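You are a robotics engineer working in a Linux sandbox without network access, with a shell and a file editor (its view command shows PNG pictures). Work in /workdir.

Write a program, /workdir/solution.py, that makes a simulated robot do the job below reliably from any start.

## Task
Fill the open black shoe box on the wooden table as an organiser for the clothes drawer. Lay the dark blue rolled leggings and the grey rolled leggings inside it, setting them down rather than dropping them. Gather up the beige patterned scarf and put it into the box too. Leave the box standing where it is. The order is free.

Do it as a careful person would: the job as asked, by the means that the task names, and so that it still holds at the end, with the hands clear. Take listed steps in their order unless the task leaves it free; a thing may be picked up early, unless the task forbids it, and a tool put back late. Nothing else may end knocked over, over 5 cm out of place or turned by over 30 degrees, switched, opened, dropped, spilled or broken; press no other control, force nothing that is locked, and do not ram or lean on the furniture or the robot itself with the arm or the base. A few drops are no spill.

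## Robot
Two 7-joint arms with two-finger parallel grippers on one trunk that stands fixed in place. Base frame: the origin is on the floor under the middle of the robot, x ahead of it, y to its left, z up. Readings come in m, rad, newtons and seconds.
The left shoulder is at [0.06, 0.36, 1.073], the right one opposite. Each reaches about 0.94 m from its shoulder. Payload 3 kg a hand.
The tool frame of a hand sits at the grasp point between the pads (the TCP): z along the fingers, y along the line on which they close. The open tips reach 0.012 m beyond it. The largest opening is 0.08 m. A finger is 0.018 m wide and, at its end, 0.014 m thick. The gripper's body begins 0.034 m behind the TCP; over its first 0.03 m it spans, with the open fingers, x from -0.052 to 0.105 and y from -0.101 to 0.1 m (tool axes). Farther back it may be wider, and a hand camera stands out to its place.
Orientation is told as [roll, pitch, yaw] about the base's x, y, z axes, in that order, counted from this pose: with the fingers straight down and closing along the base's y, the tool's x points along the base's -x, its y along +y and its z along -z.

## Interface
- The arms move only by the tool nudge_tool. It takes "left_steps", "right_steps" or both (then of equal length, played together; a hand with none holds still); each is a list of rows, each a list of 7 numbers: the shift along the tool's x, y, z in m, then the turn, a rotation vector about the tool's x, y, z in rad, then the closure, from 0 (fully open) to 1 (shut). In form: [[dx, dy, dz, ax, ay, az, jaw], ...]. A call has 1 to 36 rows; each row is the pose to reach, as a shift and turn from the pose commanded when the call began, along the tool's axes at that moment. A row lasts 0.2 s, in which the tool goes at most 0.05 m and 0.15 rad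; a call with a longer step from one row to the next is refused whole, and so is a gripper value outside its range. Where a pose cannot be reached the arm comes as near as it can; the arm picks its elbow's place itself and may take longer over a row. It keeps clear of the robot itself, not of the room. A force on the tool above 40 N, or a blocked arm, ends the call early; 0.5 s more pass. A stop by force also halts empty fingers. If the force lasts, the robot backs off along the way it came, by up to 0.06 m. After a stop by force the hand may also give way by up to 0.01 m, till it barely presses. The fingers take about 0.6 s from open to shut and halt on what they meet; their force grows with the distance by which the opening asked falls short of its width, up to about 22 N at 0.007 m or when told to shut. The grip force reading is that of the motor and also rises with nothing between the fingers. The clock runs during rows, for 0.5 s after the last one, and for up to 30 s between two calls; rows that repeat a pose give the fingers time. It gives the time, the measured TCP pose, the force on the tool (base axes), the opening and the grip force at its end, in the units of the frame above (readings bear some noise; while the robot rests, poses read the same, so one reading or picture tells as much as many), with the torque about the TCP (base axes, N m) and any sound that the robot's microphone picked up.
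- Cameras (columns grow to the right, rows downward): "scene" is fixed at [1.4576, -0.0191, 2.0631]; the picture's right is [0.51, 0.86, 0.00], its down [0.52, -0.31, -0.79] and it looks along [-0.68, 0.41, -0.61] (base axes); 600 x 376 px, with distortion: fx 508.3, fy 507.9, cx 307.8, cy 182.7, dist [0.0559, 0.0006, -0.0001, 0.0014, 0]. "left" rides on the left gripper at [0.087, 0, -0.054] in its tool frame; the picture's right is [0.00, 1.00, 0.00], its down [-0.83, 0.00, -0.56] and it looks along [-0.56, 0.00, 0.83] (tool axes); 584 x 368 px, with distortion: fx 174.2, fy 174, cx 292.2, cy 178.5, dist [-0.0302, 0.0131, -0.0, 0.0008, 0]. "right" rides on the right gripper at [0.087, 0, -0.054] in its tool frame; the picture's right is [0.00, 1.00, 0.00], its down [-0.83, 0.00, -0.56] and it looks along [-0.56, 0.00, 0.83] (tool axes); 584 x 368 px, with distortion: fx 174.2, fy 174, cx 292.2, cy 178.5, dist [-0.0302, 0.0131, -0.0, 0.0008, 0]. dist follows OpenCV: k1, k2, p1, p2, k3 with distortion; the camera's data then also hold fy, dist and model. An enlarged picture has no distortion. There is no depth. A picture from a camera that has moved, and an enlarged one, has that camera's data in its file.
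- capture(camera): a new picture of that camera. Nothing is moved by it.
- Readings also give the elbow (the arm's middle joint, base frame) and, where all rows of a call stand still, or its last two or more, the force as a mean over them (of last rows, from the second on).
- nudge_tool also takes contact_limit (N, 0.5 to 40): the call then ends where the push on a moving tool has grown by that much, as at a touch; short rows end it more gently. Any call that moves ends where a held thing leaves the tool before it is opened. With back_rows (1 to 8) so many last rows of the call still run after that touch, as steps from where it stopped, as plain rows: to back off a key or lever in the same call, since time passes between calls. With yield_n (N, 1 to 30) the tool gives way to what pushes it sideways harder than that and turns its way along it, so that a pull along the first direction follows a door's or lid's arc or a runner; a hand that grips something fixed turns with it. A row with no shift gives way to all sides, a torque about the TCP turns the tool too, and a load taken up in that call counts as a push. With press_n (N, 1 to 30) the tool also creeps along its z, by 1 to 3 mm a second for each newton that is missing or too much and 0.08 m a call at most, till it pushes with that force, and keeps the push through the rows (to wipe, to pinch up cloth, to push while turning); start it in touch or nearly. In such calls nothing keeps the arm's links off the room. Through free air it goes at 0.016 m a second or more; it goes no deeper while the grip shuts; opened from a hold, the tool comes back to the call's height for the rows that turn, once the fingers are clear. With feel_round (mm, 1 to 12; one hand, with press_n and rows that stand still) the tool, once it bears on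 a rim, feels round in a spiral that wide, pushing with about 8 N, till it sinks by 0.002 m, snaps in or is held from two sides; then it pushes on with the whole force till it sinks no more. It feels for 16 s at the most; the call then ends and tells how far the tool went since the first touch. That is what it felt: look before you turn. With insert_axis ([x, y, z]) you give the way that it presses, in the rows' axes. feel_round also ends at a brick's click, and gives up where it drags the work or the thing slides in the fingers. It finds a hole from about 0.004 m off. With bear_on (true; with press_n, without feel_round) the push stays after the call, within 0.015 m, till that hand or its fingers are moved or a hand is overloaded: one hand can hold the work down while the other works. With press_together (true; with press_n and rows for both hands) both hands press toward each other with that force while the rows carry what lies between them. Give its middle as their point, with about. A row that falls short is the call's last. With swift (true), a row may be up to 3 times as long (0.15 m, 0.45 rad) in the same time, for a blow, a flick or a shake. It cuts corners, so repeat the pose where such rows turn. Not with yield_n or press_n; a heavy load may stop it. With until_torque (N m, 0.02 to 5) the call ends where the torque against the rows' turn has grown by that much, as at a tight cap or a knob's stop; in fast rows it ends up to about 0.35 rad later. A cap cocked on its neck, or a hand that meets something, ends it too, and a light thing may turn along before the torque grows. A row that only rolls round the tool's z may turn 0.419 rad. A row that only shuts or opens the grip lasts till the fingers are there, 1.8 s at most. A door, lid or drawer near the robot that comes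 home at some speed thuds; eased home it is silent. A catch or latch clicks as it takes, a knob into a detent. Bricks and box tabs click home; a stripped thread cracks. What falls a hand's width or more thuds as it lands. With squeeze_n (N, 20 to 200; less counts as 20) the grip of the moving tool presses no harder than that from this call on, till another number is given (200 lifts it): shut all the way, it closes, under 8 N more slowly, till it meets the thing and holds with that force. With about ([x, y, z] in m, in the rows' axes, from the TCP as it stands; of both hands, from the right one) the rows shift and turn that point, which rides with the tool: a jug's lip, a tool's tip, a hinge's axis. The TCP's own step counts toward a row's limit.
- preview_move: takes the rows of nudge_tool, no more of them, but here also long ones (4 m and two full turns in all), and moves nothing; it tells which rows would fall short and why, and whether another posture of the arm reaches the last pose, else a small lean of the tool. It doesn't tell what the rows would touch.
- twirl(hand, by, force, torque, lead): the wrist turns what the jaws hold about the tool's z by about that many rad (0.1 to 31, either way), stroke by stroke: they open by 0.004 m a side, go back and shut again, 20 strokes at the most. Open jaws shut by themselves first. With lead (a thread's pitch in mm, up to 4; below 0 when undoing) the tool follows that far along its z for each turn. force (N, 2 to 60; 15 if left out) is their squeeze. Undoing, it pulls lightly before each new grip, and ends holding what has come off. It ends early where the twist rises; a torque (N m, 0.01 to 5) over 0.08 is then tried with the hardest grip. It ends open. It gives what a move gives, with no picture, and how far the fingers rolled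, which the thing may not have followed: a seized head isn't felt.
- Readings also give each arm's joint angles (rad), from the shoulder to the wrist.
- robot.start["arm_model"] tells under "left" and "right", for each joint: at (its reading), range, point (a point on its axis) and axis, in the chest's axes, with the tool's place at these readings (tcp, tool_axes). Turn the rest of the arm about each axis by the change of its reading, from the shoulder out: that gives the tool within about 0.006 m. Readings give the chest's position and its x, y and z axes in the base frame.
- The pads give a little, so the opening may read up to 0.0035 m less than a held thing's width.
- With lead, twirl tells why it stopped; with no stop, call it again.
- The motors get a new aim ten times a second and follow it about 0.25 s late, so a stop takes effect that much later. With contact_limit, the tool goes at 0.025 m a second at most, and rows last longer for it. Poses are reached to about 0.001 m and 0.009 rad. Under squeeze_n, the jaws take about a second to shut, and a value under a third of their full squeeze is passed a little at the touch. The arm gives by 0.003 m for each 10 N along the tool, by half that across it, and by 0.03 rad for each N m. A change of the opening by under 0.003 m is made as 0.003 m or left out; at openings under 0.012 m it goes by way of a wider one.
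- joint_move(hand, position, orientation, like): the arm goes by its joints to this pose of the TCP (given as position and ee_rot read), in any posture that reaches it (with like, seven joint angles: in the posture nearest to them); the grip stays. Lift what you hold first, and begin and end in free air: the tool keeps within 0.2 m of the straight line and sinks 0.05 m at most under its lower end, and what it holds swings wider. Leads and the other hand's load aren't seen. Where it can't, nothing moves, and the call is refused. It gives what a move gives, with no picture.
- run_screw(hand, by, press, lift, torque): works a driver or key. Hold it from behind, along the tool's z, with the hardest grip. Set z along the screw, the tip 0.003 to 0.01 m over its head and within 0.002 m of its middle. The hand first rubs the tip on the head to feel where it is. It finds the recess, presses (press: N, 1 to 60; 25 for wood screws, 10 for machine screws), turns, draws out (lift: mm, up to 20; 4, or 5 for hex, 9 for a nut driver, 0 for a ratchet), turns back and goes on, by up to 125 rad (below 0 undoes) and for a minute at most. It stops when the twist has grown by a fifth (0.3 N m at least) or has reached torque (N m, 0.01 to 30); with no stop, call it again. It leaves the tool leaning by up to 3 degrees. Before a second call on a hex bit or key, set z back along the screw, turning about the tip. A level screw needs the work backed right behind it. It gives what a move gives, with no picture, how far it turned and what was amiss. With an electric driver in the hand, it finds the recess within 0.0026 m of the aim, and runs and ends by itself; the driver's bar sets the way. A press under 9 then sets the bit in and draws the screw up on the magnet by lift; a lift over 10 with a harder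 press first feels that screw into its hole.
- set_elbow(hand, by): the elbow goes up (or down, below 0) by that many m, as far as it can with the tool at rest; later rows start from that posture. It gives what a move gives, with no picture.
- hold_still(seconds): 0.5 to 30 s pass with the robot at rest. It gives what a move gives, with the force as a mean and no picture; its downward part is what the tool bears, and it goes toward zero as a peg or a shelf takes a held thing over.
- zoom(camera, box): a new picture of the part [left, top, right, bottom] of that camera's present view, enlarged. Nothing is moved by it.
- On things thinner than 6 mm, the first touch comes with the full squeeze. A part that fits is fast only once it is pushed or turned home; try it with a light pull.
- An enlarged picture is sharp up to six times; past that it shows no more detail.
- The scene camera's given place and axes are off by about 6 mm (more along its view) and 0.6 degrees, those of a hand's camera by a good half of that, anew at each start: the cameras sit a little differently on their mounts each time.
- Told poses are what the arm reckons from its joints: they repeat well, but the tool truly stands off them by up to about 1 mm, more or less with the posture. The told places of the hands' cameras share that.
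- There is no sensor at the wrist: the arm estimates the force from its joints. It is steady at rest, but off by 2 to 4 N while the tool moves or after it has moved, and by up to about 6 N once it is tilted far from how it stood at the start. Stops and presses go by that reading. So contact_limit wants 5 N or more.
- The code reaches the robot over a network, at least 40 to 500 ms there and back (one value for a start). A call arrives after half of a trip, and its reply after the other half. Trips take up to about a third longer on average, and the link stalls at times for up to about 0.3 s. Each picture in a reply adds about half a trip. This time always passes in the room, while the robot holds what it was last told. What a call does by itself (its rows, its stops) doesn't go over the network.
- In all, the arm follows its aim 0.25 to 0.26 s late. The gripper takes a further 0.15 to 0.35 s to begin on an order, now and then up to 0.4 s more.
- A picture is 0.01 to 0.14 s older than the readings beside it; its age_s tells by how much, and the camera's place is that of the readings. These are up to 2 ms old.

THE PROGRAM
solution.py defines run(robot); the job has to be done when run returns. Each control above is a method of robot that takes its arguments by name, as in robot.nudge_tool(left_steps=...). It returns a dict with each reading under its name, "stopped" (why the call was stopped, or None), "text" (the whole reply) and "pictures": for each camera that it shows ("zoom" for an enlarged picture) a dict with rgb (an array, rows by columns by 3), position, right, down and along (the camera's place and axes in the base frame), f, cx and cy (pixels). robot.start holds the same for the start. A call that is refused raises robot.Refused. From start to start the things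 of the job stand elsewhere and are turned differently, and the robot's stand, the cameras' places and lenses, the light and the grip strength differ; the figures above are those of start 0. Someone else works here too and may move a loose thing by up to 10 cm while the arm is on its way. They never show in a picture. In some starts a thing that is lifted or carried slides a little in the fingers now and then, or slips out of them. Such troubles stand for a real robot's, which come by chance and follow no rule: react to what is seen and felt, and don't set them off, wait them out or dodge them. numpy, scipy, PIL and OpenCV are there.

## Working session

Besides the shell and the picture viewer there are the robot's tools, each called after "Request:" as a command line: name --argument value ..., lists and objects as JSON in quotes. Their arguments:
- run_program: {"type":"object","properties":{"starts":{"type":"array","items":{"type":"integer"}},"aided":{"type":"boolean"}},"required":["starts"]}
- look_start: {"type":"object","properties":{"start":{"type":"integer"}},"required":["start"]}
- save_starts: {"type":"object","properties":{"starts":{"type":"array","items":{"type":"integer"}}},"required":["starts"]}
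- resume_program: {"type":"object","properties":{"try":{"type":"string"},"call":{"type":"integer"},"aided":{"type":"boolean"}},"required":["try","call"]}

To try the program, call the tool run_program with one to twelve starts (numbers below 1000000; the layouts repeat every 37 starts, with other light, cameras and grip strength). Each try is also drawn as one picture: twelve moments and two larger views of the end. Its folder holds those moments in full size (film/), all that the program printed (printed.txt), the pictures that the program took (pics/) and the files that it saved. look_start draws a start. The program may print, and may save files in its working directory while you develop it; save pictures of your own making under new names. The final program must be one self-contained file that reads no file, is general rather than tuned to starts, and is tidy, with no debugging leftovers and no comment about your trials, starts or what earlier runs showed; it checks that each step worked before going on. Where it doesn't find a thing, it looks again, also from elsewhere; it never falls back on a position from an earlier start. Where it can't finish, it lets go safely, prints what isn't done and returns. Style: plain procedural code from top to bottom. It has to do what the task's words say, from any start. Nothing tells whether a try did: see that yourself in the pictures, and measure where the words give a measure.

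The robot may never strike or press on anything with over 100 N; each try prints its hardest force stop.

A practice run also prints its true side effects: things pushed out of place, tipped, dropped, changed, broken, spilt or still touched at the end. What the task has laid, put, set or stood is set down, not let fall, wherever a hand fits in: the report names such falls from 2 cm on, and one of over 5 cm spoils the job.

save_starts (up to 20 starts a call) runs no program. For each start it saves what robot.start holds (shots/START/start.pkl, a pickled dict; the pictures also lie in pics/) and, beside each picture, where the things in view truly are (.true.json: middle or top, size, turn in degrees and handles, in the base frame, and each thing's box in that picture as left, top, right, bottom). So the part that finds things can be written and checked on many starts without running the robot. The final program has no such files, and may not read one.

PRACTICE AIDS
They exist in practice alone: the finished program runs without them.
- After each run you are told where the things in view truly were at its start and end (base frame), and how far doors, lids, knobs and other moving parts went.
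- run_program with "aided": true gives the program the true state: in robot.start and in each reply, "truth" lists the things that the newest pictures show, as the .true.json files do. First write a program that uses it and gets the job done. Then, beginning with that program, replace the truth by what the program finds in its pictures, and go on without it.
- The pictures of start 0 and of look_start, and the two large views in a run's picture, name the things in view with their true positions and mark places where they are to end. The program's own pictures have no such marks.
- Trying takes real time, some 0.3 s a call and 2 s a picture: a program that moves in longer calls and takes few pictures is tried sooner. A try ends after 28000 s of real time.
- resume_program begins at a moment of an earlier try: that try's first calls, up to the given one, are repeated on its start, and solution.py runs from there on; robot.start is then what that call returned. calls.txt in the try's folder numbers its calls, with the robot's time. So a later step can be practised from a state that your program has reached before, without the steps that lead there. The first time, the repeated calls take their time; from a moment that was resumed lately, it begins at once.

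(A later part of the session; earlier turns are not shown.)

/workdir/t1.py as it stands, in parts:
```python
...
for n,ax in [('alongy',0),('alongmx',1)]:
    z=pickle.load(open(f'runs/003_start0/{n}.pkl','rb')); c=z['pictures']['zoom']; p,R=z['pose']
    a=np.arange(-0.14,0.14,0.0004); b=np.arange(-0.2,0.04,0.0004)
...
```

Request:
run_program --starts '[41,48,49,50,52,56,57,59,62,65,70,74]' --aided true

```text
start 41: the program ran to its end; ended at 21 s after 14 calls; force stops 0; side effects: none; picture: runs/005_start41/film.png
truly, at the start (base frame, m): rolled leggings middle [0.043, 0.855, 0.82], turned -33.0 degrees; shoe box middle [0.209, 0.676, 0.858], turned 46.0 degrees; rolled leggings middle [-0.029, 1.085, 0.82], turned 83.0 degrees; patterned scarf middle [0.452, 0.553, 0.807], its own corners (two of the hem, then the upper outer ends) [[0.472, 0.734, 0.801], [0.27, 0.545, 0.819], [0.44, 0.357, 0.806], [0.628, 0.537, 0.803]], the middle of its top edge [0.519, 0.446, 0.811], 34% lying open
truly, at the end (base frame, m): rolled leggings middle [0.043, 0.855, 0.82], turned -33.0 degrees; shoe box middle [0.209, 0.676, 0.858], turned 46.0 degrees; rolled leggings middle [-0.029, 1.085, 0.82], turned 83.0 degrees; patterned scarf middle [0.452, 0.553, 0.807], its own corners (two of the hem, then the upper outer ends) [[0.472, 0.734, 0.801], [0.27, 0.545, 0.819], [0.44, 0.357, 0.806], [0.628, 0.537, 0.803]], the middle of its top edge [0.519, 0.446, 0.811], 34% lying open
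go [0.265 0.647 1.16 ] -81 span 0.403 [-0.5 -0.1  0.1] [ 0.    -0.002  0.001] [-1.105, -0.625, 0.265, 2.428, -0.188, 1.4, -1.323] None 2.4
go [0.236 0.733 1.28 ] 0 span 0.589 [-0.1  0.2 -0.1] [ 0.002 -0.    -0.001] [-1.449, -0.195, 0.276, 1.698, 0.037, 1.979, -0.047] None 7.1
go [0.512 0.574 1.06 ] -6 span 0.531 [-0.5  1.1  0.4] [-0.002  0.003 -0.   ] [-1.079, 0.101, 0.668, 1.951, -0.087, 1.464, -0.045] None 11.2
go [0.096 0.821 1.   ] -119 span 0.362 [1.5 0.5 0.3] [-0.005  0.002 -0.002] [-1.506, -0.206, 0.091, 2.543, -0.471, 0.717, -1.649] None 15.4
go [-0.01   1.038  1.   ] -13 span 0.685 [ 1.4 -0.2 -0.8] [0.002 0.002 0.   ] [-1.609, 0.754, -0.066, 1.091, -0.031, 1.641, -0.213] None 19.7

start 48: the program ran to its end; ended at 15 s after 14 calls; force stops 0; side effects: none; picture: runs/005_start48/film.png
truly, at the start (base frame, m): rolled leggings middle [0.215, 0.89, 0.82], turned 37.0 degrees; shoe box middle [0.361, 0.75, 0.858], turned -142.0 degrees; rolled leggings middle [0.114, 1.003, 0.82], turned 93.0 degrees; patterned scarf middle [0.594, 0.552, 0.807], its own corners (two of the hem, then the upper outer ends) [[0.613, 0.734, 0.801], [0.412, 0.545, 0.819], [0.581, 0.357, 0.806], [0.77, 0.537, 0.803]], the middle of its top edge [0.66, 0.446, 0.811], 34% lying open
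truly, at the end (base frame, m): rolled leggings middle [0.215, 0.89, 0.82], turned 37.0 degrees; shoe box middle [0.361, 0.75, 0.858], turned -142.0 degrees; rolled leggings middle [0.114, 1.003, 0.82], turned 93.0 degrees; patterned scarf middle [0.594, 0.552, 0.807], its own corners (two of the hem, then the upper outer ends) [[0.613, 0.734, 0.801], [0.412, 0.545, 0.819], [0.581, 0.357, 0.806], [0.77, 0.537, 0.803]], the middle of its top edge [0.66, 0.446, 0.811], 34% lying open
go [0.41 0.71 1.16] -84 span 0.507 [ 1.3 -0.7 -0.5] [ 0.002 -0.002  0.003] [-1.131, -0.19, 0.44, 2.047, -0.269, 1.339, -1.316] None 2.3
go [0.394 0.792 1.28 ] 0 span 0.686 [ 0.1 -0.7 -0.7] [ 0.    -0.003  0.004] [-1.213, 0.312, 0.403, 1.091, -0.098, 2.105, 0.077] None 5.5
go [0.657 0.559 1.06 ] -12 span 0.651 [ 0.5 -1.2 -1.8] [ 0.002  0.005 -0.004] [-0.749, 0.581, 0.625, 1.34, -0.344, 1.679, -0.012] None 8.2
go [0.266 0.928 1.   ] -33 span 0.599 [ 1.7 -0.6 -0.2] [-0.002  0.002  0.   ] [-1.408, 0.433, 0.288, 1.637, -0.281, 1.412, -0.393] None 12.1
go [0.109 1.036 1.   ] 7 span 0.682 [ 2.5 -0.6  1.4] [ 0.    -0.     0.002] [-1.573, 0.738, 0.101, 1.115, -0.021, 1.637, 0.143] None 14.3

start 49: the program ran to its end; ended at 12 s after 14 calls; force stops 0; side effects: none; picture: runs/005_start49/film.png
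truly, at the start (base frame, m): rolled leggings middle [0.002, 0.892, 0.82], turned -149.0 degrees; shoe box middle [0.337, 0.901, 0.858], turned -115.0 degrees; rolled leggings middle [0.15, 1.106, 0.82], turned -143.0 degrees; patterned scarf middle [0.452, 0.623, 0.807], its own corners (two of the hem, then the upper outer ends) [[0.472, 0.805, 0.801], [0.27, 0.615, 0.819], [0.44, 0.428, 0.806], [0.628, 0.607, 0.803]], the middle of its top edge [0.519, 0.516, 0.811], 34% lying open
truly, at the end (base frame, m): rolled leggings middle [0.002, 0.892, 0.82], turned -149.0 degrees; shoe box middle [0.337, 0.901, 0.858], turned -115.0 degrees; rolled leggings middle [0.15, 1.106, 0.82], turned -143.0 degrees; patterned scarf middle [0.452, 0.623, 0.807], its own corners (two of the hem, then the upper outer ends) [[0.472, 0.805, 0.801], [0.27, 0.615, 0.819], [0.44, 0.428, 0.806], [0.628, 0.607, 0.803]], the middle of its top edge [0.519, 0.516, 0.811], 34% lying open
go [0.392 0.871 1.16 ] -86 span 0.602 [ 0.7 -0.1 -0.2] [-0.002 -0.002  0.001] [-0.944, 0.185, 0.065, 1.614, -0.356, 1.422, -1.312] None 2.1
go [0.307 0.842 1.28 ] 0 span 0.683 [0.2 0.2 0.2] [ 0.003 -0.005  0.005] [-0.981, 0.278, -0.152, 1.117, 0.033, 2.094, -0.019] None 5.2
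go [0.513 0.642 1.06 ] -15 span 0.560 [-0.  -0.8  0.2] [ 0.002 -0.    -0.005] [-0.723, 0.178, 0.211, 1.831, -0.112, 1.48, -0.185] None 7.6
go [0.056 0.925 1.   ] -59 span 0.536 [ 0.2 -0.1  0.4] [-0.003  0.002 -0.005] [-1.194, 0.248, -0.319, 1.929, -0.225, 1.189, -0.869] None 10.7
go [0.183 1.046 1.   ] -43 span 0.681 [-0.5 -0.4  0.1] [-0.005  0.005 -0.004] [-1.201, 0.754, -0.208, 1.121, -0.087, 1.55, -0.716] None 12.2

start 50: the program ran to its end; ended at 15 s after 14 calls; force stops 0; side effects: none; picture: runs/005_start50/film.png
truly, at the start (base frame, m): rolled leggings middle [0.152, 0.857, 0.82], turned 76.0 degrees; shoe box middle [0.451, 0.843, 0.858], turned -145.0 degrees; rolled leggings middle [0.039, 1.148, 0.82], turned 82.0 degrees; patterned scarf middle [0.523, 0.552, 0.807], its own corners (two of the hem, then the upper outer ends) [[0.543, 0.734, 0.801], [0.341, 0.545, 0.819], [0.51, 0.357, 0.806], [0.699, 0.537, 0.803]], the middle of its top edge [0.589, 0.446, 0.811], 34% lying open
truly, at the end (base frame, m): rolled leggings middle [0.152, 0.857, 0.82], turned 76.0 degrees; shoe box middle [0.451, 0.843, 0.858], turned -145.0 degrees; rolled leggings middle [0.039, 1.148, 0.82], turned 82.0 degrees; patterned scarf middle [0.523, 0.552, 0.807], its own corners (two of the hem, then the upper outer ends) [[0.543, 0.734, 0.801], [0.341, 0.545, 0.819], [0.51, 0.357, 0.806], [0.699, 0.537, 0.803]], the middle of its top edge [0.589, 0.446, 0.811], 34% lying open
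go [0.499 0.802 1.16 ] -86 span 0.614 [-0.8  1.   0.4] [ 0.    -0.     0.005] [-1.004, 0.243, 0.368, 1.55, -0.429, 1.457, -1.278] None 3.3
go [0.403 0.783 1.28 ] 0 span 0.685 [ 0.4 -0.5 -0.9] [ 0.002 -0.002 -0.002] [-1.047, 0.297, 0.211, 1.096, -0.051, 2.103, 0.037] None 7.2
go [0.586 0.558 1.06 ] -15 span 0.586 [ 0.3 -0.9 -0.7] [-0.002  0.002  0.001] [-0.773, 0.295, 0.501, 1.705, -0.199, 1.527, -0.131] None 9.7
go [0.167 0.918 1.   ] -3 span 0.577 [ 0.5 -0.1  0.4] [ 0.     0.004 -0.   ] [-1.351, 0.342, -0.026, 1.749, -0.009, 1.405, -0.049] None 12.8
go [0.05  1.041 1.   ] -9 span 0.685 [ 1.  -0.4 -0.1] [ 0.002  0.004 -0.003] [-1.496, 0.756, -0.119, 1.089, 0.023, 1.648, -0.171] None 15.1

start 52: the program ran to its end; ended at 15 s after 14 calls; force stops 0; side effects: none; picture: runs/005_start52/film.png
truly, at the start (base frame, m): rolled leggings middle [0.186, 0.893, 0.82], turned -100.0 degrees; shoe box middle [0.283, 0.707, 0.858], turned -135.0 degrees; rolled leggings middle [0.027, 1.042, 0.82], turned -77.0 degrees; patterned scarf middle [0.487, 0.517, 0.807], its own corners (two of the hem, then the upper outer ends) [[0.507, 0.699, 0.801], [0.306, 0.509, 0.819], [0.475, 0.322, 0.806], [0.664, 0.501, 0.803]], the middle of its top edge [0.554, 0.41, 0.811], 34% lying open
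truly, at the end (base frame, m): rolled leggings middle [0.186, 0.893, 0.82], turned -100.0 degrees; shoe box middle [0.283, 0.707, 0.858], turned -135.0 degrees; rolled leggings middle [0.027, 1.042, 0.82], turned -77.0 degrees; patterned scarf middle [0.487, 0.517, 0.807], its own corners (two of the hem, then the upper outer ends) [[0.507, 0.699, 0.801], [0.306, 0.509, 0.819], [0.475, 0.322, 0.806], [0.664, 0.501, 0.803]], the middle of its top edge [0.554, 0.41, 0.811], 34% lying open; iron middle [-0.007, 1.421, 0.884], turned 45.0 degrees; silicone iron rest middle [-0.007, 1.421, 0.804], turned -135.0 degrees
go [0.335 0.671 1.16 ] -83 span 0.446 [-0.1 -0.3  0.9] [-0.004 -0.004  0.001] [-0.206, -0.443, -0.41, 2.25, -0.49, 1.468, -1.073] None 1.8
go [0.317 0.76  1.28 ] 0 span 0.633 [ 0.3 -0.3  0.3] [-0.002  0.004 -0.002] [-0.452, 0.026, -0.557, 1.457, 0.012, 2.014, -0.01] None 5.5
go [0.549 0.53  1.06 ] -8 span 0.547 [ 0.2 -0.7  0.2] [-0.002  0.002 -0.004] [-0.117, 0.134, -0.209, 1.885, -0.017, 1.473, -0.129] None 8.7
go [0.197 0.955 1.   ] 3 span 0.618 [-0.2  0.2  0.4] [-0.005  0.002 -0.002] [-0.84, 0.564, -0.649, 1.534, 0.309, 1.511, -0.15] None 12.0
go [0.017 1.044 1.   ] 9 span 0.689 [ 1.1 -0.3  0.3] [ 0.002 -0.     0.001] [-1.279, 0.874, -0.661, 1.031, 0.482, 1.73, -0.047] None 14.2

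start 56: the program ran to its end; ended at 19 s after 14 calls; force stops 0; side effects: none; picture: runs/005_start56/film.png
truly, at the start (base frame, m): rolled leggings middle [0.117, 0.907, 0.82], turned -114.0 degrees; shoe box middle [0.366, 1.029, 0.858], turned -18.0 degrees; rolled leggings middle [0.017, 1.123, 0.82], turned 39.0 degrees; patterned scarf middle [0.523, 0.623, 0.807], its own corners (two of the hem, then the upper outer ends) [[0.543, 0.805, 0.801], [0.341, 0.615, 0.819], [0.51, 0.428, 0.806], [0.699, 0.607, 0.803]], the middle of its top edge [0.589, 0.516, 0.811], 34% lying open
truly, at the end (base frame, m): rolled leggings middle [0.117, 0.907, 0.82], turned -114.0 degrees; shoe box middle [0.366, 1.029, 0.858], turned -18.0 degrees; rolled leggings middle [0.017, 1.123, 0.82], turned 39.0 degrees; patterned scarf middle [0.523, 0.623, 0.807], its own corners (two of the hem, then the upper outer ends) [[0.543, 0.805, 0.801], [0.341, 0.615, 0.819], [0.51, 0.428, 0.806], [0.699, 0.607, 0.803]], the middle of its top edge [0.589, 0.516, 0.811], 34% lying open
go [0.408 0.975 1.16 ] -87 span 0.687 [-0.9  0.2  0.7] [ 0.     0.002 -0.001] [-1.033, 0.565, 0.122, 1.056, -0.41, 1.59, -1.382] None 3.3
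go [0.288 0.859 1.28 ] 0 span 0.689 [ 0.3 -0.1 -0.4] [-0.003 -0.    -0.007] [-1.066, 0.318, -0.103, 1.056, 0.028, 2.117, -0.024] None 8.1
go [0.583 0.644 1.06 ] -9 span 0.619 [ 0.7 -1.1 -1.1] [-0.003  0.002 -0.002] [-0.689, 0.387, 0.253, 1.539, -0.124, 1.576, -0.077] None 11.7
go [0.143 0.965 1.   ] -16 span 0.614 [0.2 0.7 0.4] [-0.003 -0.    -0.005] [-1.264, 0.471, -0.176, 1.562, -0.014, 1.45, -0.283] None 15.3
go [0.065 1.073 1.   ] -51 span 0.689 [0.6 0.6 0.9] [ 0.    -0.003 -0.006] [-1.389, 0.794, -0.173, 1.051, -0.134, 1.536, -0.829] None 17.7

start 57: the program ran to its end; ended at 18 s after 14 calls; force stops 0; side effects: none; picture: runs/005_start57/film.png
truly, at the start (base frame, m): rolled leggings middle [0.426, 0.965, 0.82], turned 10.0 degrees; shoe box middle [0.372, 0.713, 0.858], turned 148.0 degrees; rolled leggings middle [0.128, 0.872, 0.82], turned -33.0 degrees; patterned scarf middle [0.664, 0.552, 0.807], its own corners (two of the hem, then the upper outer ends) [[0.684, 0.734, 0.801], [0.482, 0.545, 0.819], [0.652, 0.357, 0.806], [0.84, 0.537, 0.803]], the middle of its top edge [0.731, 0.446, 0.811], 34% lying open
truly, at the end (base frame, m): rolled leggings middle [0.426, 0.965, 0.82], turned 10.0 degrees; shoe box middle [0.372, 0.713, 0.858], turned 148.0 degrees; rolled leggings middle [0.128, 0.872, 0.82], turned -33.0 degrees; patterned scarf middle [0.664, 0.552, 0.807], its own corners (two of the hem, then the upper outer ends) [[0.684, 0.734, 0.801], [0.482, 0.545, 0.819], [0.652, 0.357, 0.806], [0.84, 0.537, 0.803]], the middle of its top edge [0.731, 0.446, 0.811], 34% lying open
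go [0.418 0.67  1.16 ] -84 span 0.490 [ 0.  -0.1  0.4] [-0.002  0.002 -0.003] [-0.356, -0.236, -0.202, 2.101, -0.391, 1.386, -1.211] None 1.9
go [0.414 0.76  1.28 ] 0 span 0.677 [ 0.5 -0.3  0.1] [-0.002 -0.     0.001] [-0.555, 0.262, -0.372, 1.155, 0.077, 2.089, -0.058] None 6.1
go [0.698 0.547 1.06 ] -14 span 0.684 [ 0.2 -0.3 -0.4] [ 0.005 -0.    -0.002] [-0.206, 0.66, -0.084, 1.098, -0.035, 1.724, -0.236] None 9.8
go [0.46  0.935 1.   ] -45 span 0.682 [-0.5  0.9 -0.7] [-0.004 -0.002 -0.002] [-0.724, 0.766, -0.279, 1.115, -0.047, 1.532, -0.773] None 13.2
go [0.181 0.838 1.   ] -109 span 0.403 [ 0.6  0.3 -0.1] [-0.003 -0.002 -0.002] [-0.805, -0.101, -0.431, 2.402, -0.531, 0.824, -1.449] None 17.1

start 59: the program ran to its end; ended at 21 s after 14 calls; force stops 0; side effects: none; picture: runs/005_start59/film.png
truly, at the start (base frame, m): rolled leggings middle [0.253, 0.831, 0.82], turned 49.0 degrees; shoe box middle [0.458, 0.795, 0.858], turned -134.0 degrees; rolled leggings middle [0.03, 1.04, 0.82], turned -30.0 degrees; patterned scarf middle [0.664, 0.553, 0.807], its own corners (two of the hem, then the upper outer ends) [[0.684, 0.734, 0.801], [0.482, 0.545, 0.819], [0.652, 0.357, 0.806], [0.84, 0.537, 0.803]], the middle of its top edge [0.731, 0.446, 0.811], 34% lying open
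truly, at the end (base frame, m): rolled leggings middle [0.253, 0.831, 0.82], turned 49.0 degrees; shoe box middle [0.458, 0.795, 0.858], turned -134.0 degrees; rolled leggings middle [0.03, 1.04, 0.82], turned -30.0 degrees; patterned scarf middle [0.664, 0.553, 0.807], its own corners (two of the hem, then the upper outer ends) [[0.684, 0.734, 0.801], [0.482, 0.545, 0.819], [0.652, 0.357, 0.806], [0.84, 0.537, 0.803]], the middle of its top edge [0.731, 0.446, 0.811], 34% lying open
go [0.503 0.751 1.16 ] -86 span 0.586 [-0.8  0.8 -0.7] [-0.013 -0.    -0.008] [-0.218, 0.141, -0.426, 1.691, -0.29, 1.396, -1.358] None 2.3
go [0.426 0.761 1.28 ] 0 span 0.684 [ 0.7 -0.6 -1.1] [ 0.002 -0.001  0.003] [-0.374, 0.33, -0.618, 1.103, 0.152, 2.108, -0.108] None 6.6
go [0.698 0.546 1.06 ] -15 span 0.684 [-1.5  0.3 -0.5] [0.002 0.002 0.001] [-0.068, 0.668, -0.302, 1.108, 0.079, 1.723, -0.311] None 11.0
go [0.295 0.879 1.   ] -17 span 0.574 [ 1.2 -1.4 -0.5] [ 0.002 -0.     0.002] [-0.504, 0.414, -0.696, 1.768, 0.145, 1.388, -0.396] None 15.4
go [0.085 1.008 1.   ] -118 span 0.543 [ 0.6 -1.2  0.2] [-0.005  0.002 -0.003] [-0.89, 0.368, -0.628, 1.908, -0.15, 0.792, -1.899] None 19.5

start 62: the program ran to its end; ended at 15 s after 14 calls; force stops 0; side effects: none; picture: runs/005_start62/film.png
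truly, at the start (base frame, m): rolled leggings middle [0.309, 1.036, 0.82], turned 31.0 degrees; shoe box middle [0.389, 0.884, 0.858], turned -135.0 degrees; rolled leggings middle [0.112, 0.989, 0.82], turned 38.0 degrees; patterned scarf middle [0.594, 0.694, 0.807], its own corners (two of the hem, then the upper outer ends) [[0.613, 0.875, 0.801], [0.412, 0.686, 0.819], [0.581, 0.498, 0.806], [0.77, 0.678, 0.803]], the middle of its top edge [0.66, 0.587, 0.811], 34% lying open
truly, at the end (base frame, m): rolled leggings middle [0.309, 1.036, 0.82], turned 31.0 degrees; shoe box middle [0.389, 0.884, 0.858], turned -135.0 degrees; rolled leggings middle [0.112, 0.989, 0.82], turned 38.0 degrees; patterned scarf middle [0.594, 0.694, 0.807], its own corners (two of the hem, then the upper outer ends) [[0.613, 0.875, 0.801], [0.412, 0.686, 0.819], [0.581, 0.498, 0.806], [0.77, 0.678, 0.803]], the middle of its top edge [0.66, 0.587, 0.811], 34% lying open
go [0.442 0.849 1.16 ] -86 span 0.611 [ 1.2 -0.3  0.3] [-0.002  0.002 -0.003] [-0.319, 0.251, -0.552, 1.573, -0.22, 1.403, -1.41] None 3.3
go [0.348 0.819 1.28 ] 0 span 0.683 [ 0.9 -0.2  0.8] [ 0.     0.005 -0.   ] [-0.468, 0.361, -0.754, 1.087, 0.199, 2.129, -0.145] None 6.9
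go [0.639 0.697 1.06 ] -18 span 0.687 [ 0.3 -1.   0.6] [0.    0.007 0.001] [-0.206, 0.728, -0.483, 1.056, 0.175, 1.751, -0.419] None 9.7
go [0.332 0.995 1.   ] -36 span 0.681 [ 1.7 -0.8  0.7] [-0.003  0.002 -0.001] [-0.744, 0.824, -0.606, 1.114, 0.209, 1.588, -0.733] None 12.3
go [0.162 1.028 1.   ] -43 span 0.660 [-0.4  0.   0.9] [-0.004  0.002 -0.003] [-0.881, 0.761, -0.705, 1.281, 0.209, 1.491, -0.876] None 14.3

start 65: the program ran to its end; ended at 16 s after 14 calls; force stops 0; side effects: none; picture: runs/005_start65/film.png
truly, at the start (base frame, m): rolled leggings middle [0.309, 0.899, 0.82], turned 58.0 degrees; shoe box middle [0.445, 0.806, 0.858], turned -136.0 degrees; rolled leggings middle [0.086, 1.026, 0.82], turned -124.0 degrees; patterned scarf middle [0.664, 0.553, 0.807], its own corners (two of the hem, then the upper outer ends) [[0.684, 0.734, 0.801], [0.482, 0.545, 0.819], [0.652, 0.357, 0.806], [0.84, 0.537, 0.803]], the middle of its top edge [0.731, 0.446, 0.811], 34% lying open
truly, at the end (base frame, m): rolled leggings middle [0.309, 0.899, 0.82], turned 58.0 degrees; shoe box middle [0.445, 0.806, 0.858], turned -136.0 degrees; rolled leggings middle [0.086, 1.026, 0.82], turned -124.0 degrees; patterned scarf middle [0.664, 0.553, 0.807], its own corners (two of the hem, then the upper outer ends) [[0.684, 0.734, 0.801], [0.482, 0.545, 0.819], [0.652, 0.357, 0.806], [0.84, 0.537, 0.803]], the middle of its top edge [0.731, 0.446, 0.811], 34% lying open; iron heat dial middle [0.18, 1.467, 0.887], turned to 0.0 degrees (shut 0.0, open 270.0)
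truly, parts that move: iron heat dial turns from 0 (shut) to 270 (open) degrees: 0 at the start, 0 to 0 on the way, 0 at the end
go [0.492 0.763 1.16 ] -86 span 0.586 [-1.2  0.9  0.6] [0.    0.002 0.001] [-1.049, 0.134, 0.433, 1.693, -0.403, 1.419, -1.276] None 3.1
go [0.414 0.771 1.28 ] 0 span 0.684 [ 0.8 -0.3 -0.3] [ 0.005 -0.     0.002] [-1.082, 0.295, 0.302, 1.103, -0.075, 2.103, 0.054] None 7.2
go [0.698 0.548 1.06 ] -13 span 0.685 [ 0.9  0.3 -1.1] [0.    0.003 0.004] [-0.569, 0.728, 0.511, 1.065, -0.356, 1.778, -0.059] None 10.0
go [0.343 0.953 1.   ] -7 span 0.662 [-0.   0.4  0.7] [ 0.002 -0.003  0.005] [-1.251, 0.649, 0.195, 1.274, -0.138, 1.576, -0.033] None 13.2
go [0.119 1.049 1.   ] -29 span 0.686 [-0.  -0.1  0.8] [-0.002 -0.002 -0.   ] [-1.496, 0.764, 0.093, 1.077, -0.208, 1.621, -0.419] None 15.3

start 70: the program ran to its end; ended at 16 s after 14 calls; force stops 0; side effects: none; picture: runs/005_start70/film.png
truly, at the start (base frame, m): rolled leggings middle [0.272, 1.004, 0.82], turned 62.0 degrees; shoe box middle [0.366, 0.815, 0.858], turned 40.0 degrees; rolled leggings middle [0.016, 1.112, 0.82], turned -96.0 degrees; patterned scarf middle [0.523, 0.623, 0.807], its own corners (two of the hem, then the upper outer ends) [[0.543, 0.805, 0.801], [0.341, 0.615, 0.819], [0.51, 0.428, 0.806], [0.699, 0.607, 0.803]], the middle of its top edge [0.589, 0.516, 0.811], 34% lying open
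truly, at the end (base frame, m): rolled leggings middle [0.272, 1.004, 0.82], turned 62.0 degrees; shoe box middle [0.366, 0.815, 0.858], turned 40.0 degrees; rolled leggings middle [0.016, 1.112, 0.82], turned -96.0 degrees; patterned scarf middle [0.523, 0.623, 0.807], its own corners (two of the hem, then the upper outer ends) [[0.543, 0.805, 0.801], [0.341, 0.615, 0.819], [0.51, 0.428, 0.806], [0.699, 0.607, 0.803]], the middle of its top edge [0.589, 0.516, 0.811], 34% lying open
go [0.417 0.778 1.16 ] -85 span 0.552 [-1.5  0.9  0.1] [-0.004 -0.    -0.002] [-1.086, -0.005, 0.333, 1.855, -0.346, 1.377, -1.292] None 3.0
go [0.362 0.809 1.28 ] 0 span 0.683 [-2.1  0.3  0.2] [0.001 0.004 0.004] [-1.091, 0.284, 0.143, 1.105, -0.033, 2.107, 0.024] None 6.4
go [0.585 0.634 1.06 ] -17 span 0.614 [-0.6 -0.7  0.6] [-0.002  0.002 -0.001] [-0.808, 0.391, 0.433, 1.56, -0.227, 1.574, -0.159] None 9.8
go [0.282 1.003 1.   ] -9 span 0.684 [ 1.3 -0.8  0.2] [-0.003 -0.    -0.003] [-1.26, 0.75, 0.061, 1.094, -0.082, 1.646, -0.12] None 13.6
go [0.029 1.045 1.   ] -9 span 0.690 [ 0.  -0.4 -0. ] [ 0.001 -0.001  0.004] [-1.562, 0.775, -0.065, 1.052, -0.007, 1.658, -0.147] None 15.8

start 74: the program ran to its end; ended at 14 s after 14 calls; force stops 0; side effects: none; picture: runs/005_start74/film.png
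truly, at the start (base frame, m): rolled leggings middle [0.201, 0.699, 0.82], turned -93.0 degrees; shoe box middle [0.329, 0.865, 0.858], turned 135.0 degrees; rolled leggings middle [-0.021, 1.108, 0.82], turned 148.0 degrees; patterned scarf middle [0.487, 0.517, 0.807], its own corners (two of the hem, then the upper outer ends) [[0.507, 0.699, 0.801], [0.306, 0.509, 0.819], [0.475, 0.321, 0.806], [0.664, 0.501, 0.803]], the middle of its top edge [0.554, 0.41, 0.811], 34% lying open
truly, at the end (base frame, m): rolled leggings middle [0.201, 0.699, 0.82], turned -93.0 degrees; shoe box middle [0.329, 0.865, 0.858], turned 135.0 degrees; rolled leggings middle [-0.021, 1.108, 0.82], turned 148.0 degrees; patterned scarf middle [0.487, 0.517, 0.807], its own corners (two of the hem, then the upper outer ends) [[0.507, 0.699, 0.801], [0.306, 0.509, 0.819], [0.475, 0.321, 0.806], [0.664, 0.501, 0.803]], the middle of its top edge [0.554, 0.41, 0.811], 34% lying open; iron middle [-0.007, 1.421, 0.884], turned 45.0 degrees; silicone iron rest middle [-0.007, 1.421, 0.804], turned -135.0 degrees
go [0.384 0.834 1.16 ] -85 span 0.572 [ 0.5 -0.9  0.1] [-0.001  0.004 -0.003] [-1.051, 0.073, 0.201, 1.763, -0.365, 1.396, -1.29] None 2.0
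go [0.316 0.841 1.28 ] 0 span 0.686 [-0.  -0.6 -0.4] [ 0. -0. -0.] [-1.14, 0.297, 0.079, 1.087, -0.019, 2.107, 0.014] None 5.2
go [0.548 0.535 1.06 ] -4 span 0.548 [ 0.  -0.6 -0. ] [0.002 0.004 0.002] [-0.703, 0.147, 0.389, 1.878, -0.066, 1.48, -0.009] None 7.9
go [0.204 0.762 1.   ] 17 span 0.439 [-0.6 -0.4 -0.3] [-0.002 -0.004 -0.001] [-1.243, -0.077, -0.019, 2.311, 0.089, 1.244, 0.211] None 10.5
go [0.033 1.074 1.   ] -124 span 0.600 [ 0.6 -0.4  1.1] [ 0.     0.003 -0.004] [-1.552, 0.487, -0.003, 1.628, -0.391, 0.876, -1.888] None 14.2
```

```bash
cd /workdir; cat > lib.py <<'E'
import pickle,glob,json,numpy as np,cv2
def runs(tag='005'):
    return {int(f.split('start')[1].split('/')[0]):pickle.load(open(f,'rb')) for f in sorted(glob.glob(f'/workdir/runs/{tag}_start*/data.pkl'))}
def tr(T,n):
    for t in T:
        k={'shoe box':'box','patterned scarf':'scarf'}.get(t['name'])
        if t['name']=='rolled leggings': k='blue' if t['size'][0]<0.16 else 'grey'
        if k==n: return t
def sheet(ims,cols,scale,out='/workdir/pics/a.png',labels=None):
    ims=[cv2.resize(np.ascontiguousarray(i),None,fx=scale,fy=scale,interpolation=cv2.INTER_AREA if scale<1 else cv2.INTER_NEAREST) for i in ims]
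    h=max(i.shape[0] for i in ims);w=max(i.shape[1] for i in ims)
    W=np.zeros((h*((len(ims)+cols-1)//cols),w*cols,3),'u1')
    for k,i in enumerate(ims):
        if i.ndim==2: i=np.dstack([i]*3)
        i=i.copy()
        if labels: cv2.putText(i,str(labels[k]),(3,14),0,0.5,(255,0,0),1)
        W[k//cols*h:k//cols*h+i.shape[0],k%cols*w:k%cols*w+i.shape[1]]=i
    cv2.imwrite(out,W[:,:,::-1])
def shots():
    o={}
    for s in range(40):
        d=pickle.load(open(f'/workdir/shots/{s}/start.pkl','rb')); o[s]=(d['pictures'],json.load(open(f'/workdir/shots/{s}/pics/000_scene.true.json'))['things'])
    return o
E
python3 -c "
from lib import *
R=runs(); ims=[];lab=[]
for s in [41,49,56,62,65]:
    for n in ['box0','box1_z','blue','grey_z']: ims.append(R[s][n][0]['rgb']); lab.append(f'{s} {n}')
sheet(ims,4,0.72,labels=lab)"
```

```text
(no output)
```

View /workdir/pics/a.png

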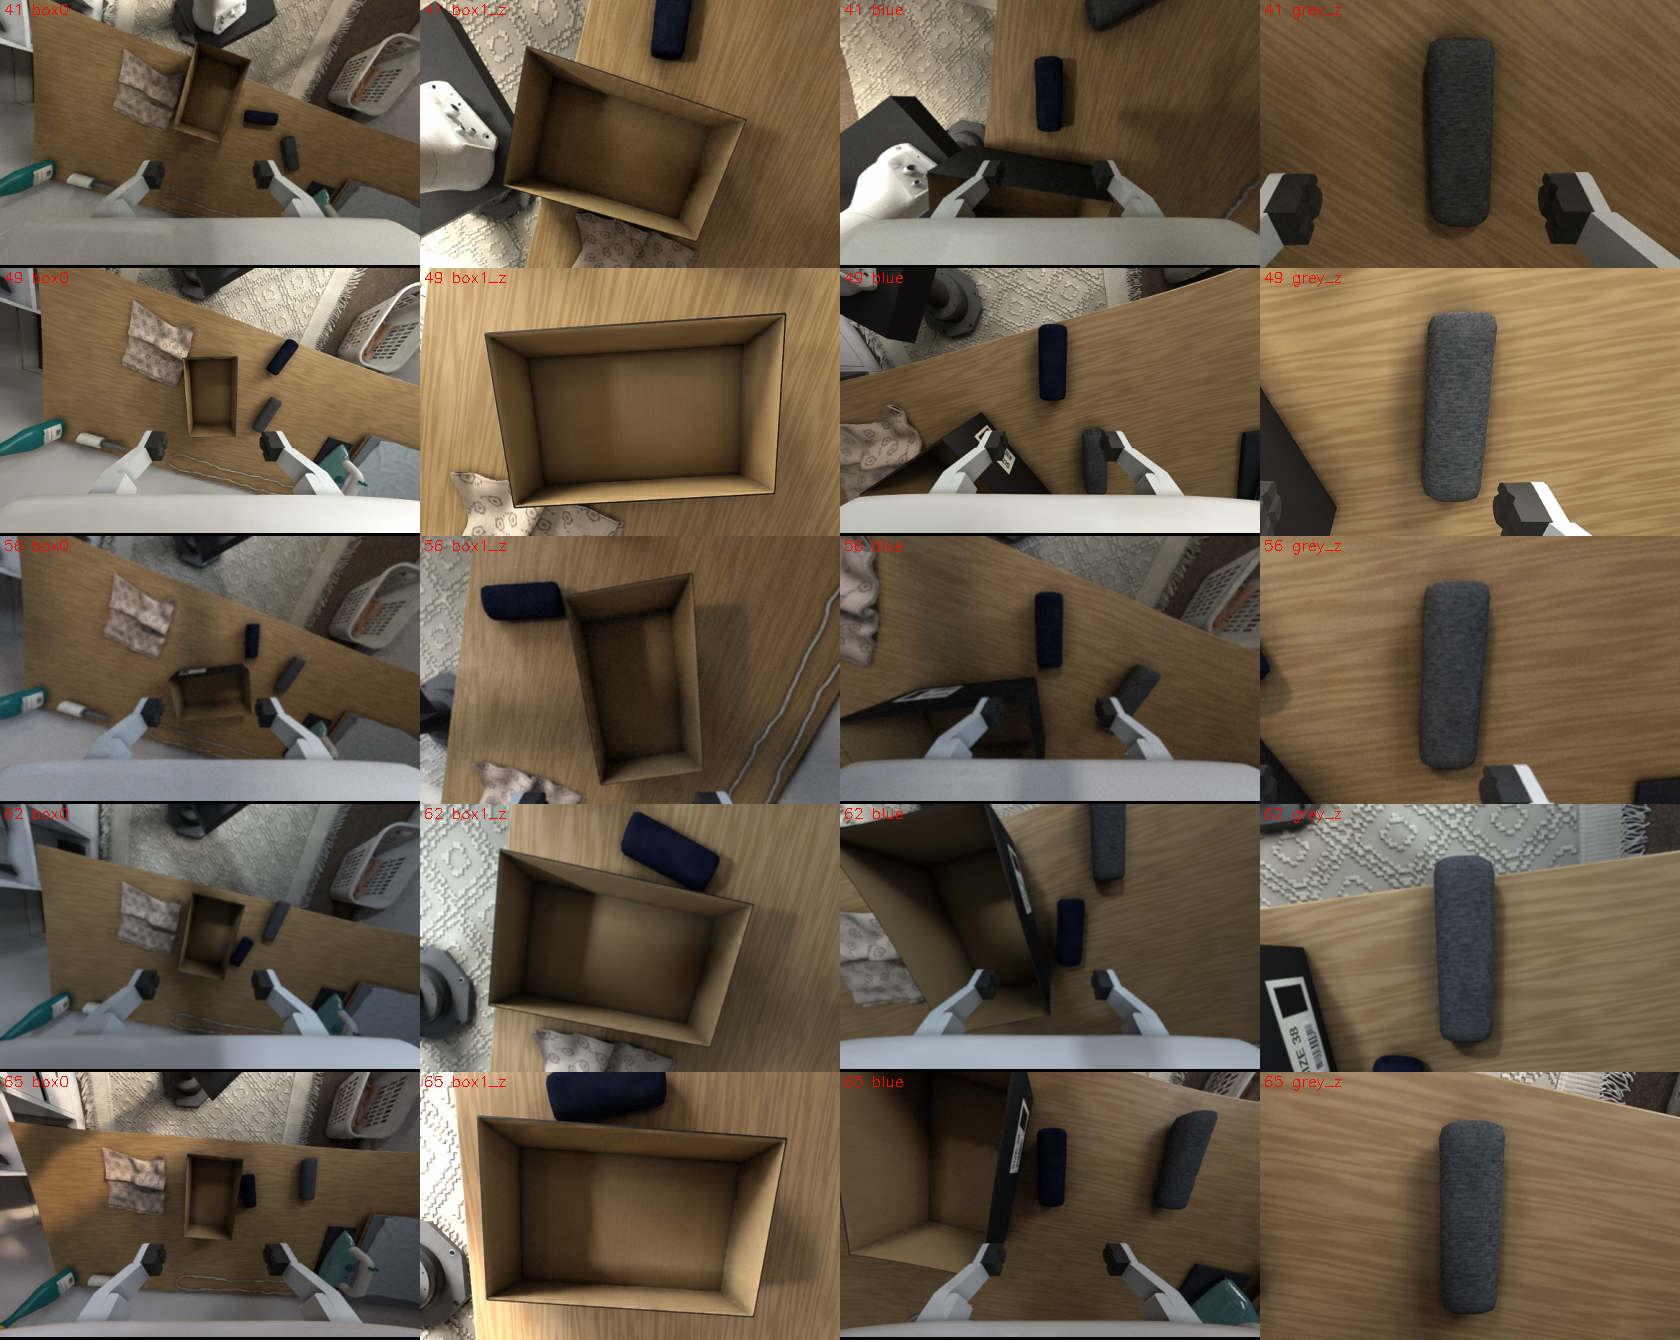

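```bash
cd /workdir; cat > t2.py <<'E'
from lib import *
def project(c,P):
    d=np.asarray(P)-c['position']; z=np.maximum(d@c['along'],1e-3); x=d@c['right']/z; y=d@c['down']/z
    k1,k2,p1,p2,k3=c.get('dist',np.zeros(5)); r=np.minimum(x*x+y*y,5); g=1+r*(k1+r*(k2+r*k3))
    return np.stack([c['cx']+c['f']*(x*g+2*p1*x*y+p2*(r+2*x*x)),c['cy']+c.get('fy',c['f'])*(y*g+p1*(r+2*y*y)+2*p2*x*y)],-1)
def feat(c):
    g=np.log(cv2.GaussianBlur(c['rgb'].astype('f4'),(0,0),0.8)+4)
    return np.dstack([g.mean(2),g[...,0]-g[...,2],g[...,1]-(g[...,0]+g[...,2])/2])
def samp(F,uv): return cv2.remap(F,uv.reshape(-1,1,2).astype('f4'),None,cv2.INTER_LINEAR,borderMode=cv2.BORDER_REPLICATE)[:,0]
def grid(t,a,b,z):
    y=np.radians(t.get('yaw',45)); u=np.array([np.cos(y),np.sin(y),0]); v=np.array([-u[1],u[0],0])
    return np.array([[*t['centre'][:2],z]+i*u+j*v for i in np.linspace(-a,a,9) for j in np.linspace(-b,b,9)])
def stats(L):
    o={}
    for c,T in L:
        F=feat(c); wood=np.median(samp(F,project(c,grid({'centre':[0.3,0.95]},0.2,0.5,0.8))),0); o.setdefault('wood_abs',[]).append(wood)
        w=samp(F,project(c,grid({'centre':[0.3,0.95]},0.2,0.5,0.8)))-wood; w=w[(w[:,1]>-0.35)]
        o.setdefault('wood_lo',[]).append(np.percentile(w,10,axis=0)); o.setdefault('wood_hi',[]).append(np.percentile(w,90,axis=0))
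        for n,a,b,z in [('blue',.04,.01,.83),('grey',.05,.01,.83),('scarf',.08,.08,.81),('box',.12,.07,.916)]:
            v=np.median(samp(F,project(c,grid(tr(T,n),a,b,z))),0); o.setdefault(n,[]).append(v-wood);o.setdefault(n+'_abs',[]).append(v)
        t=tr(T,'box'); y=np.radians(t['yaw']); u=np.array([np.cos(y),np.sin(y),0]); v=np.array([-u[1],u[0],0]); C=np.array(t['centre'])
        for n_,h,m,l in[(u,.155,v,.08),(-u,.155,v,.08),(v,.095,u,.13),(-v,.095,u,.13)]:
            if (c['position']-C)@n_>0.6: o.setdefault('wall',[]).append(np.median(samp(F,project(c,C+n_*h+np.linspace(-l,l,9)[:,None]*m)),0)-wood)
    for k,v in o.items(): print('%-10s'%k,*[np.round(np.percentile(np.array(v)[:,i],[0,10,50,90,100]),2) for i in range(3)])
if __name__=='__main__':
    stats([(p['scene'],T) for p,T in shots().values()]); print()
    stats([d['box0'][:2] for d in runs().values()])
E
python3 t2.py
```

```text
wood_abs   [3.79 4.04 4.31 4.47 4.6 ] [0.37 0.46 0.54 0.63 0.68] [-0.02  0.03  0.06  0.08  0.09]
wood_lo    [-1.12 -0.87 -0.66 -0.4  -0.18] [-0.32 -0.27 -0.1  -0.03 -0.02] [-0.07 -0.06 -0.02 -0.01 -0.  ]
wood_hi    [0.11 0.16 0.25 0.37 0.63] [0.04 0.05 0.07 0.12 0.18] [0.01 0.01 0.02 0.02 0.03]
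blue       [-1.83 -1.65 -1.42 -1.1   0.63] [-1.28 -1.18 -1.1  -0.52  0.05] [-0.27 -0.25 -0.23 -0.19  0.01]
blue_abs   [2.36 2.55 2.89 3.32 4.75] [-0.77 -0.72 -0.53  0.07  0.63] [-0.27 -0.21 -0.17 -0.13  0.07]
grey       [-1.12 -0.57 -0.41 -0.26  0.51] [-0.7  -0.64 -0.61 -0.51  0.08] [-0.08 -0.07 -0.07 -0.05  0.  ]
grey_abs   [3.22 3.48 3.91 4.13 4.63] [-0.27 -0.17 -0.07  0.06  0.69] [-0.09 -0.04 -0.    0.02  0.06]
scarf      [-0.38  0.26  0.44  0.6   0.78] [-0.42 -0.39 -0.34 -0.29  0.06] [-0.08 -0.07 -0.07 -0.06  0.01]
scarf_abs  [4.06 4.51 4.72 4.91 5.06] [0.03 0.12 0.19 0.29 0.6 ] [-0.08 -0.04 -0.01  0.01  0.07]
box        [-1.04 -0.93 -0.71 -0.36 -0.17] [0.   0.04 0.11 0.16 0.19] [0.   0.01 0.02 0.03 0.03]
box_abs    [3.07 3.28 3.58 3.94 4.15] [0.43 0.56 0.65 0.76 0.82] [-0.    0.06  0.08  0.1   0.11]
wall       [-1.79 -1.74 -1.32 -1.05 -0.78] [-0.63 -0.56 -0.48 -0.39  0.14] [-0.1  -0.09 -0.07 -0.05 -0.  ]

wood_abs   [4.11 4.18 4.33 4.53 4.55] [0.45 0.5  0.55 0.66 0.68] [0.04 0.04 0.06 0.09 0.09]
wood_lo    [-1.   -0.93 -0.81 -0.58 -0.31] [-0.27 -0.14 -0.07 -0.03 -0.03] [-0.05 -0.04 -0.02 -0.01 -0.01]
wood_hi    [0.12 0.13 0.19 0.4  0.41] [0.07 0.08 0.15 0.18 0.24] [0.01 0.02 0.02 0.03 0.04]
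blue       [-1.59 -1.58 -1.36 -1.16 -1.1 ] [-1.15 -1.13 -1.11 -1.03 -0.98] [-0.26 -0.24 -0.23 -0.22 -0.21]
blue_abs   [2.52 2.81 3.01 3.16 3.38] [-0.7  -0.61 -0.51 -0.45 -0.44] [-0.2  -0.19 -0.17 -0.14 -0.13]
grey       [-0.56 -0.53 -0.46 -0.36 -0.32] [-0.66 -0.65 -0.62 -0.6  -0.57] [-0.08 -0.07 -0.07 -0.06 -0.06]
grey_abs   [3.65 3.69 3.87 4.11 4.12] [-0.21 -0.14 -0.06  0.05  0.06] [-0.04 -0.03 -0.01  0.02  0.02]
scarf      [0.28 0.29 0.43 0.59 0.65] [-0.38 -0.38 -0.36 -0.31 -0.23] [-0.09 -0.08 -0.07 -0.07 -0.07]
scarf_abs  [4.56 4.65 4.75 4.92 5.04] [0.08 0.15 0.22 0.3  0.3 ] [-0.03 -0.03 -0.01  0.01  0.02]
box        [-0.97 -0.92 -0.84 -0.63 -0.62] [0.1  0.1  0.14 0.21 0.28] [0.01 0.01 0.02 0.03 0.03]
box_abs    [3.3  3.45 3.49 3.69 3.85] [0.59 0.63 0.75 0.8  0.84] [0.05 0.06 0.08 0.11 0.12]
```

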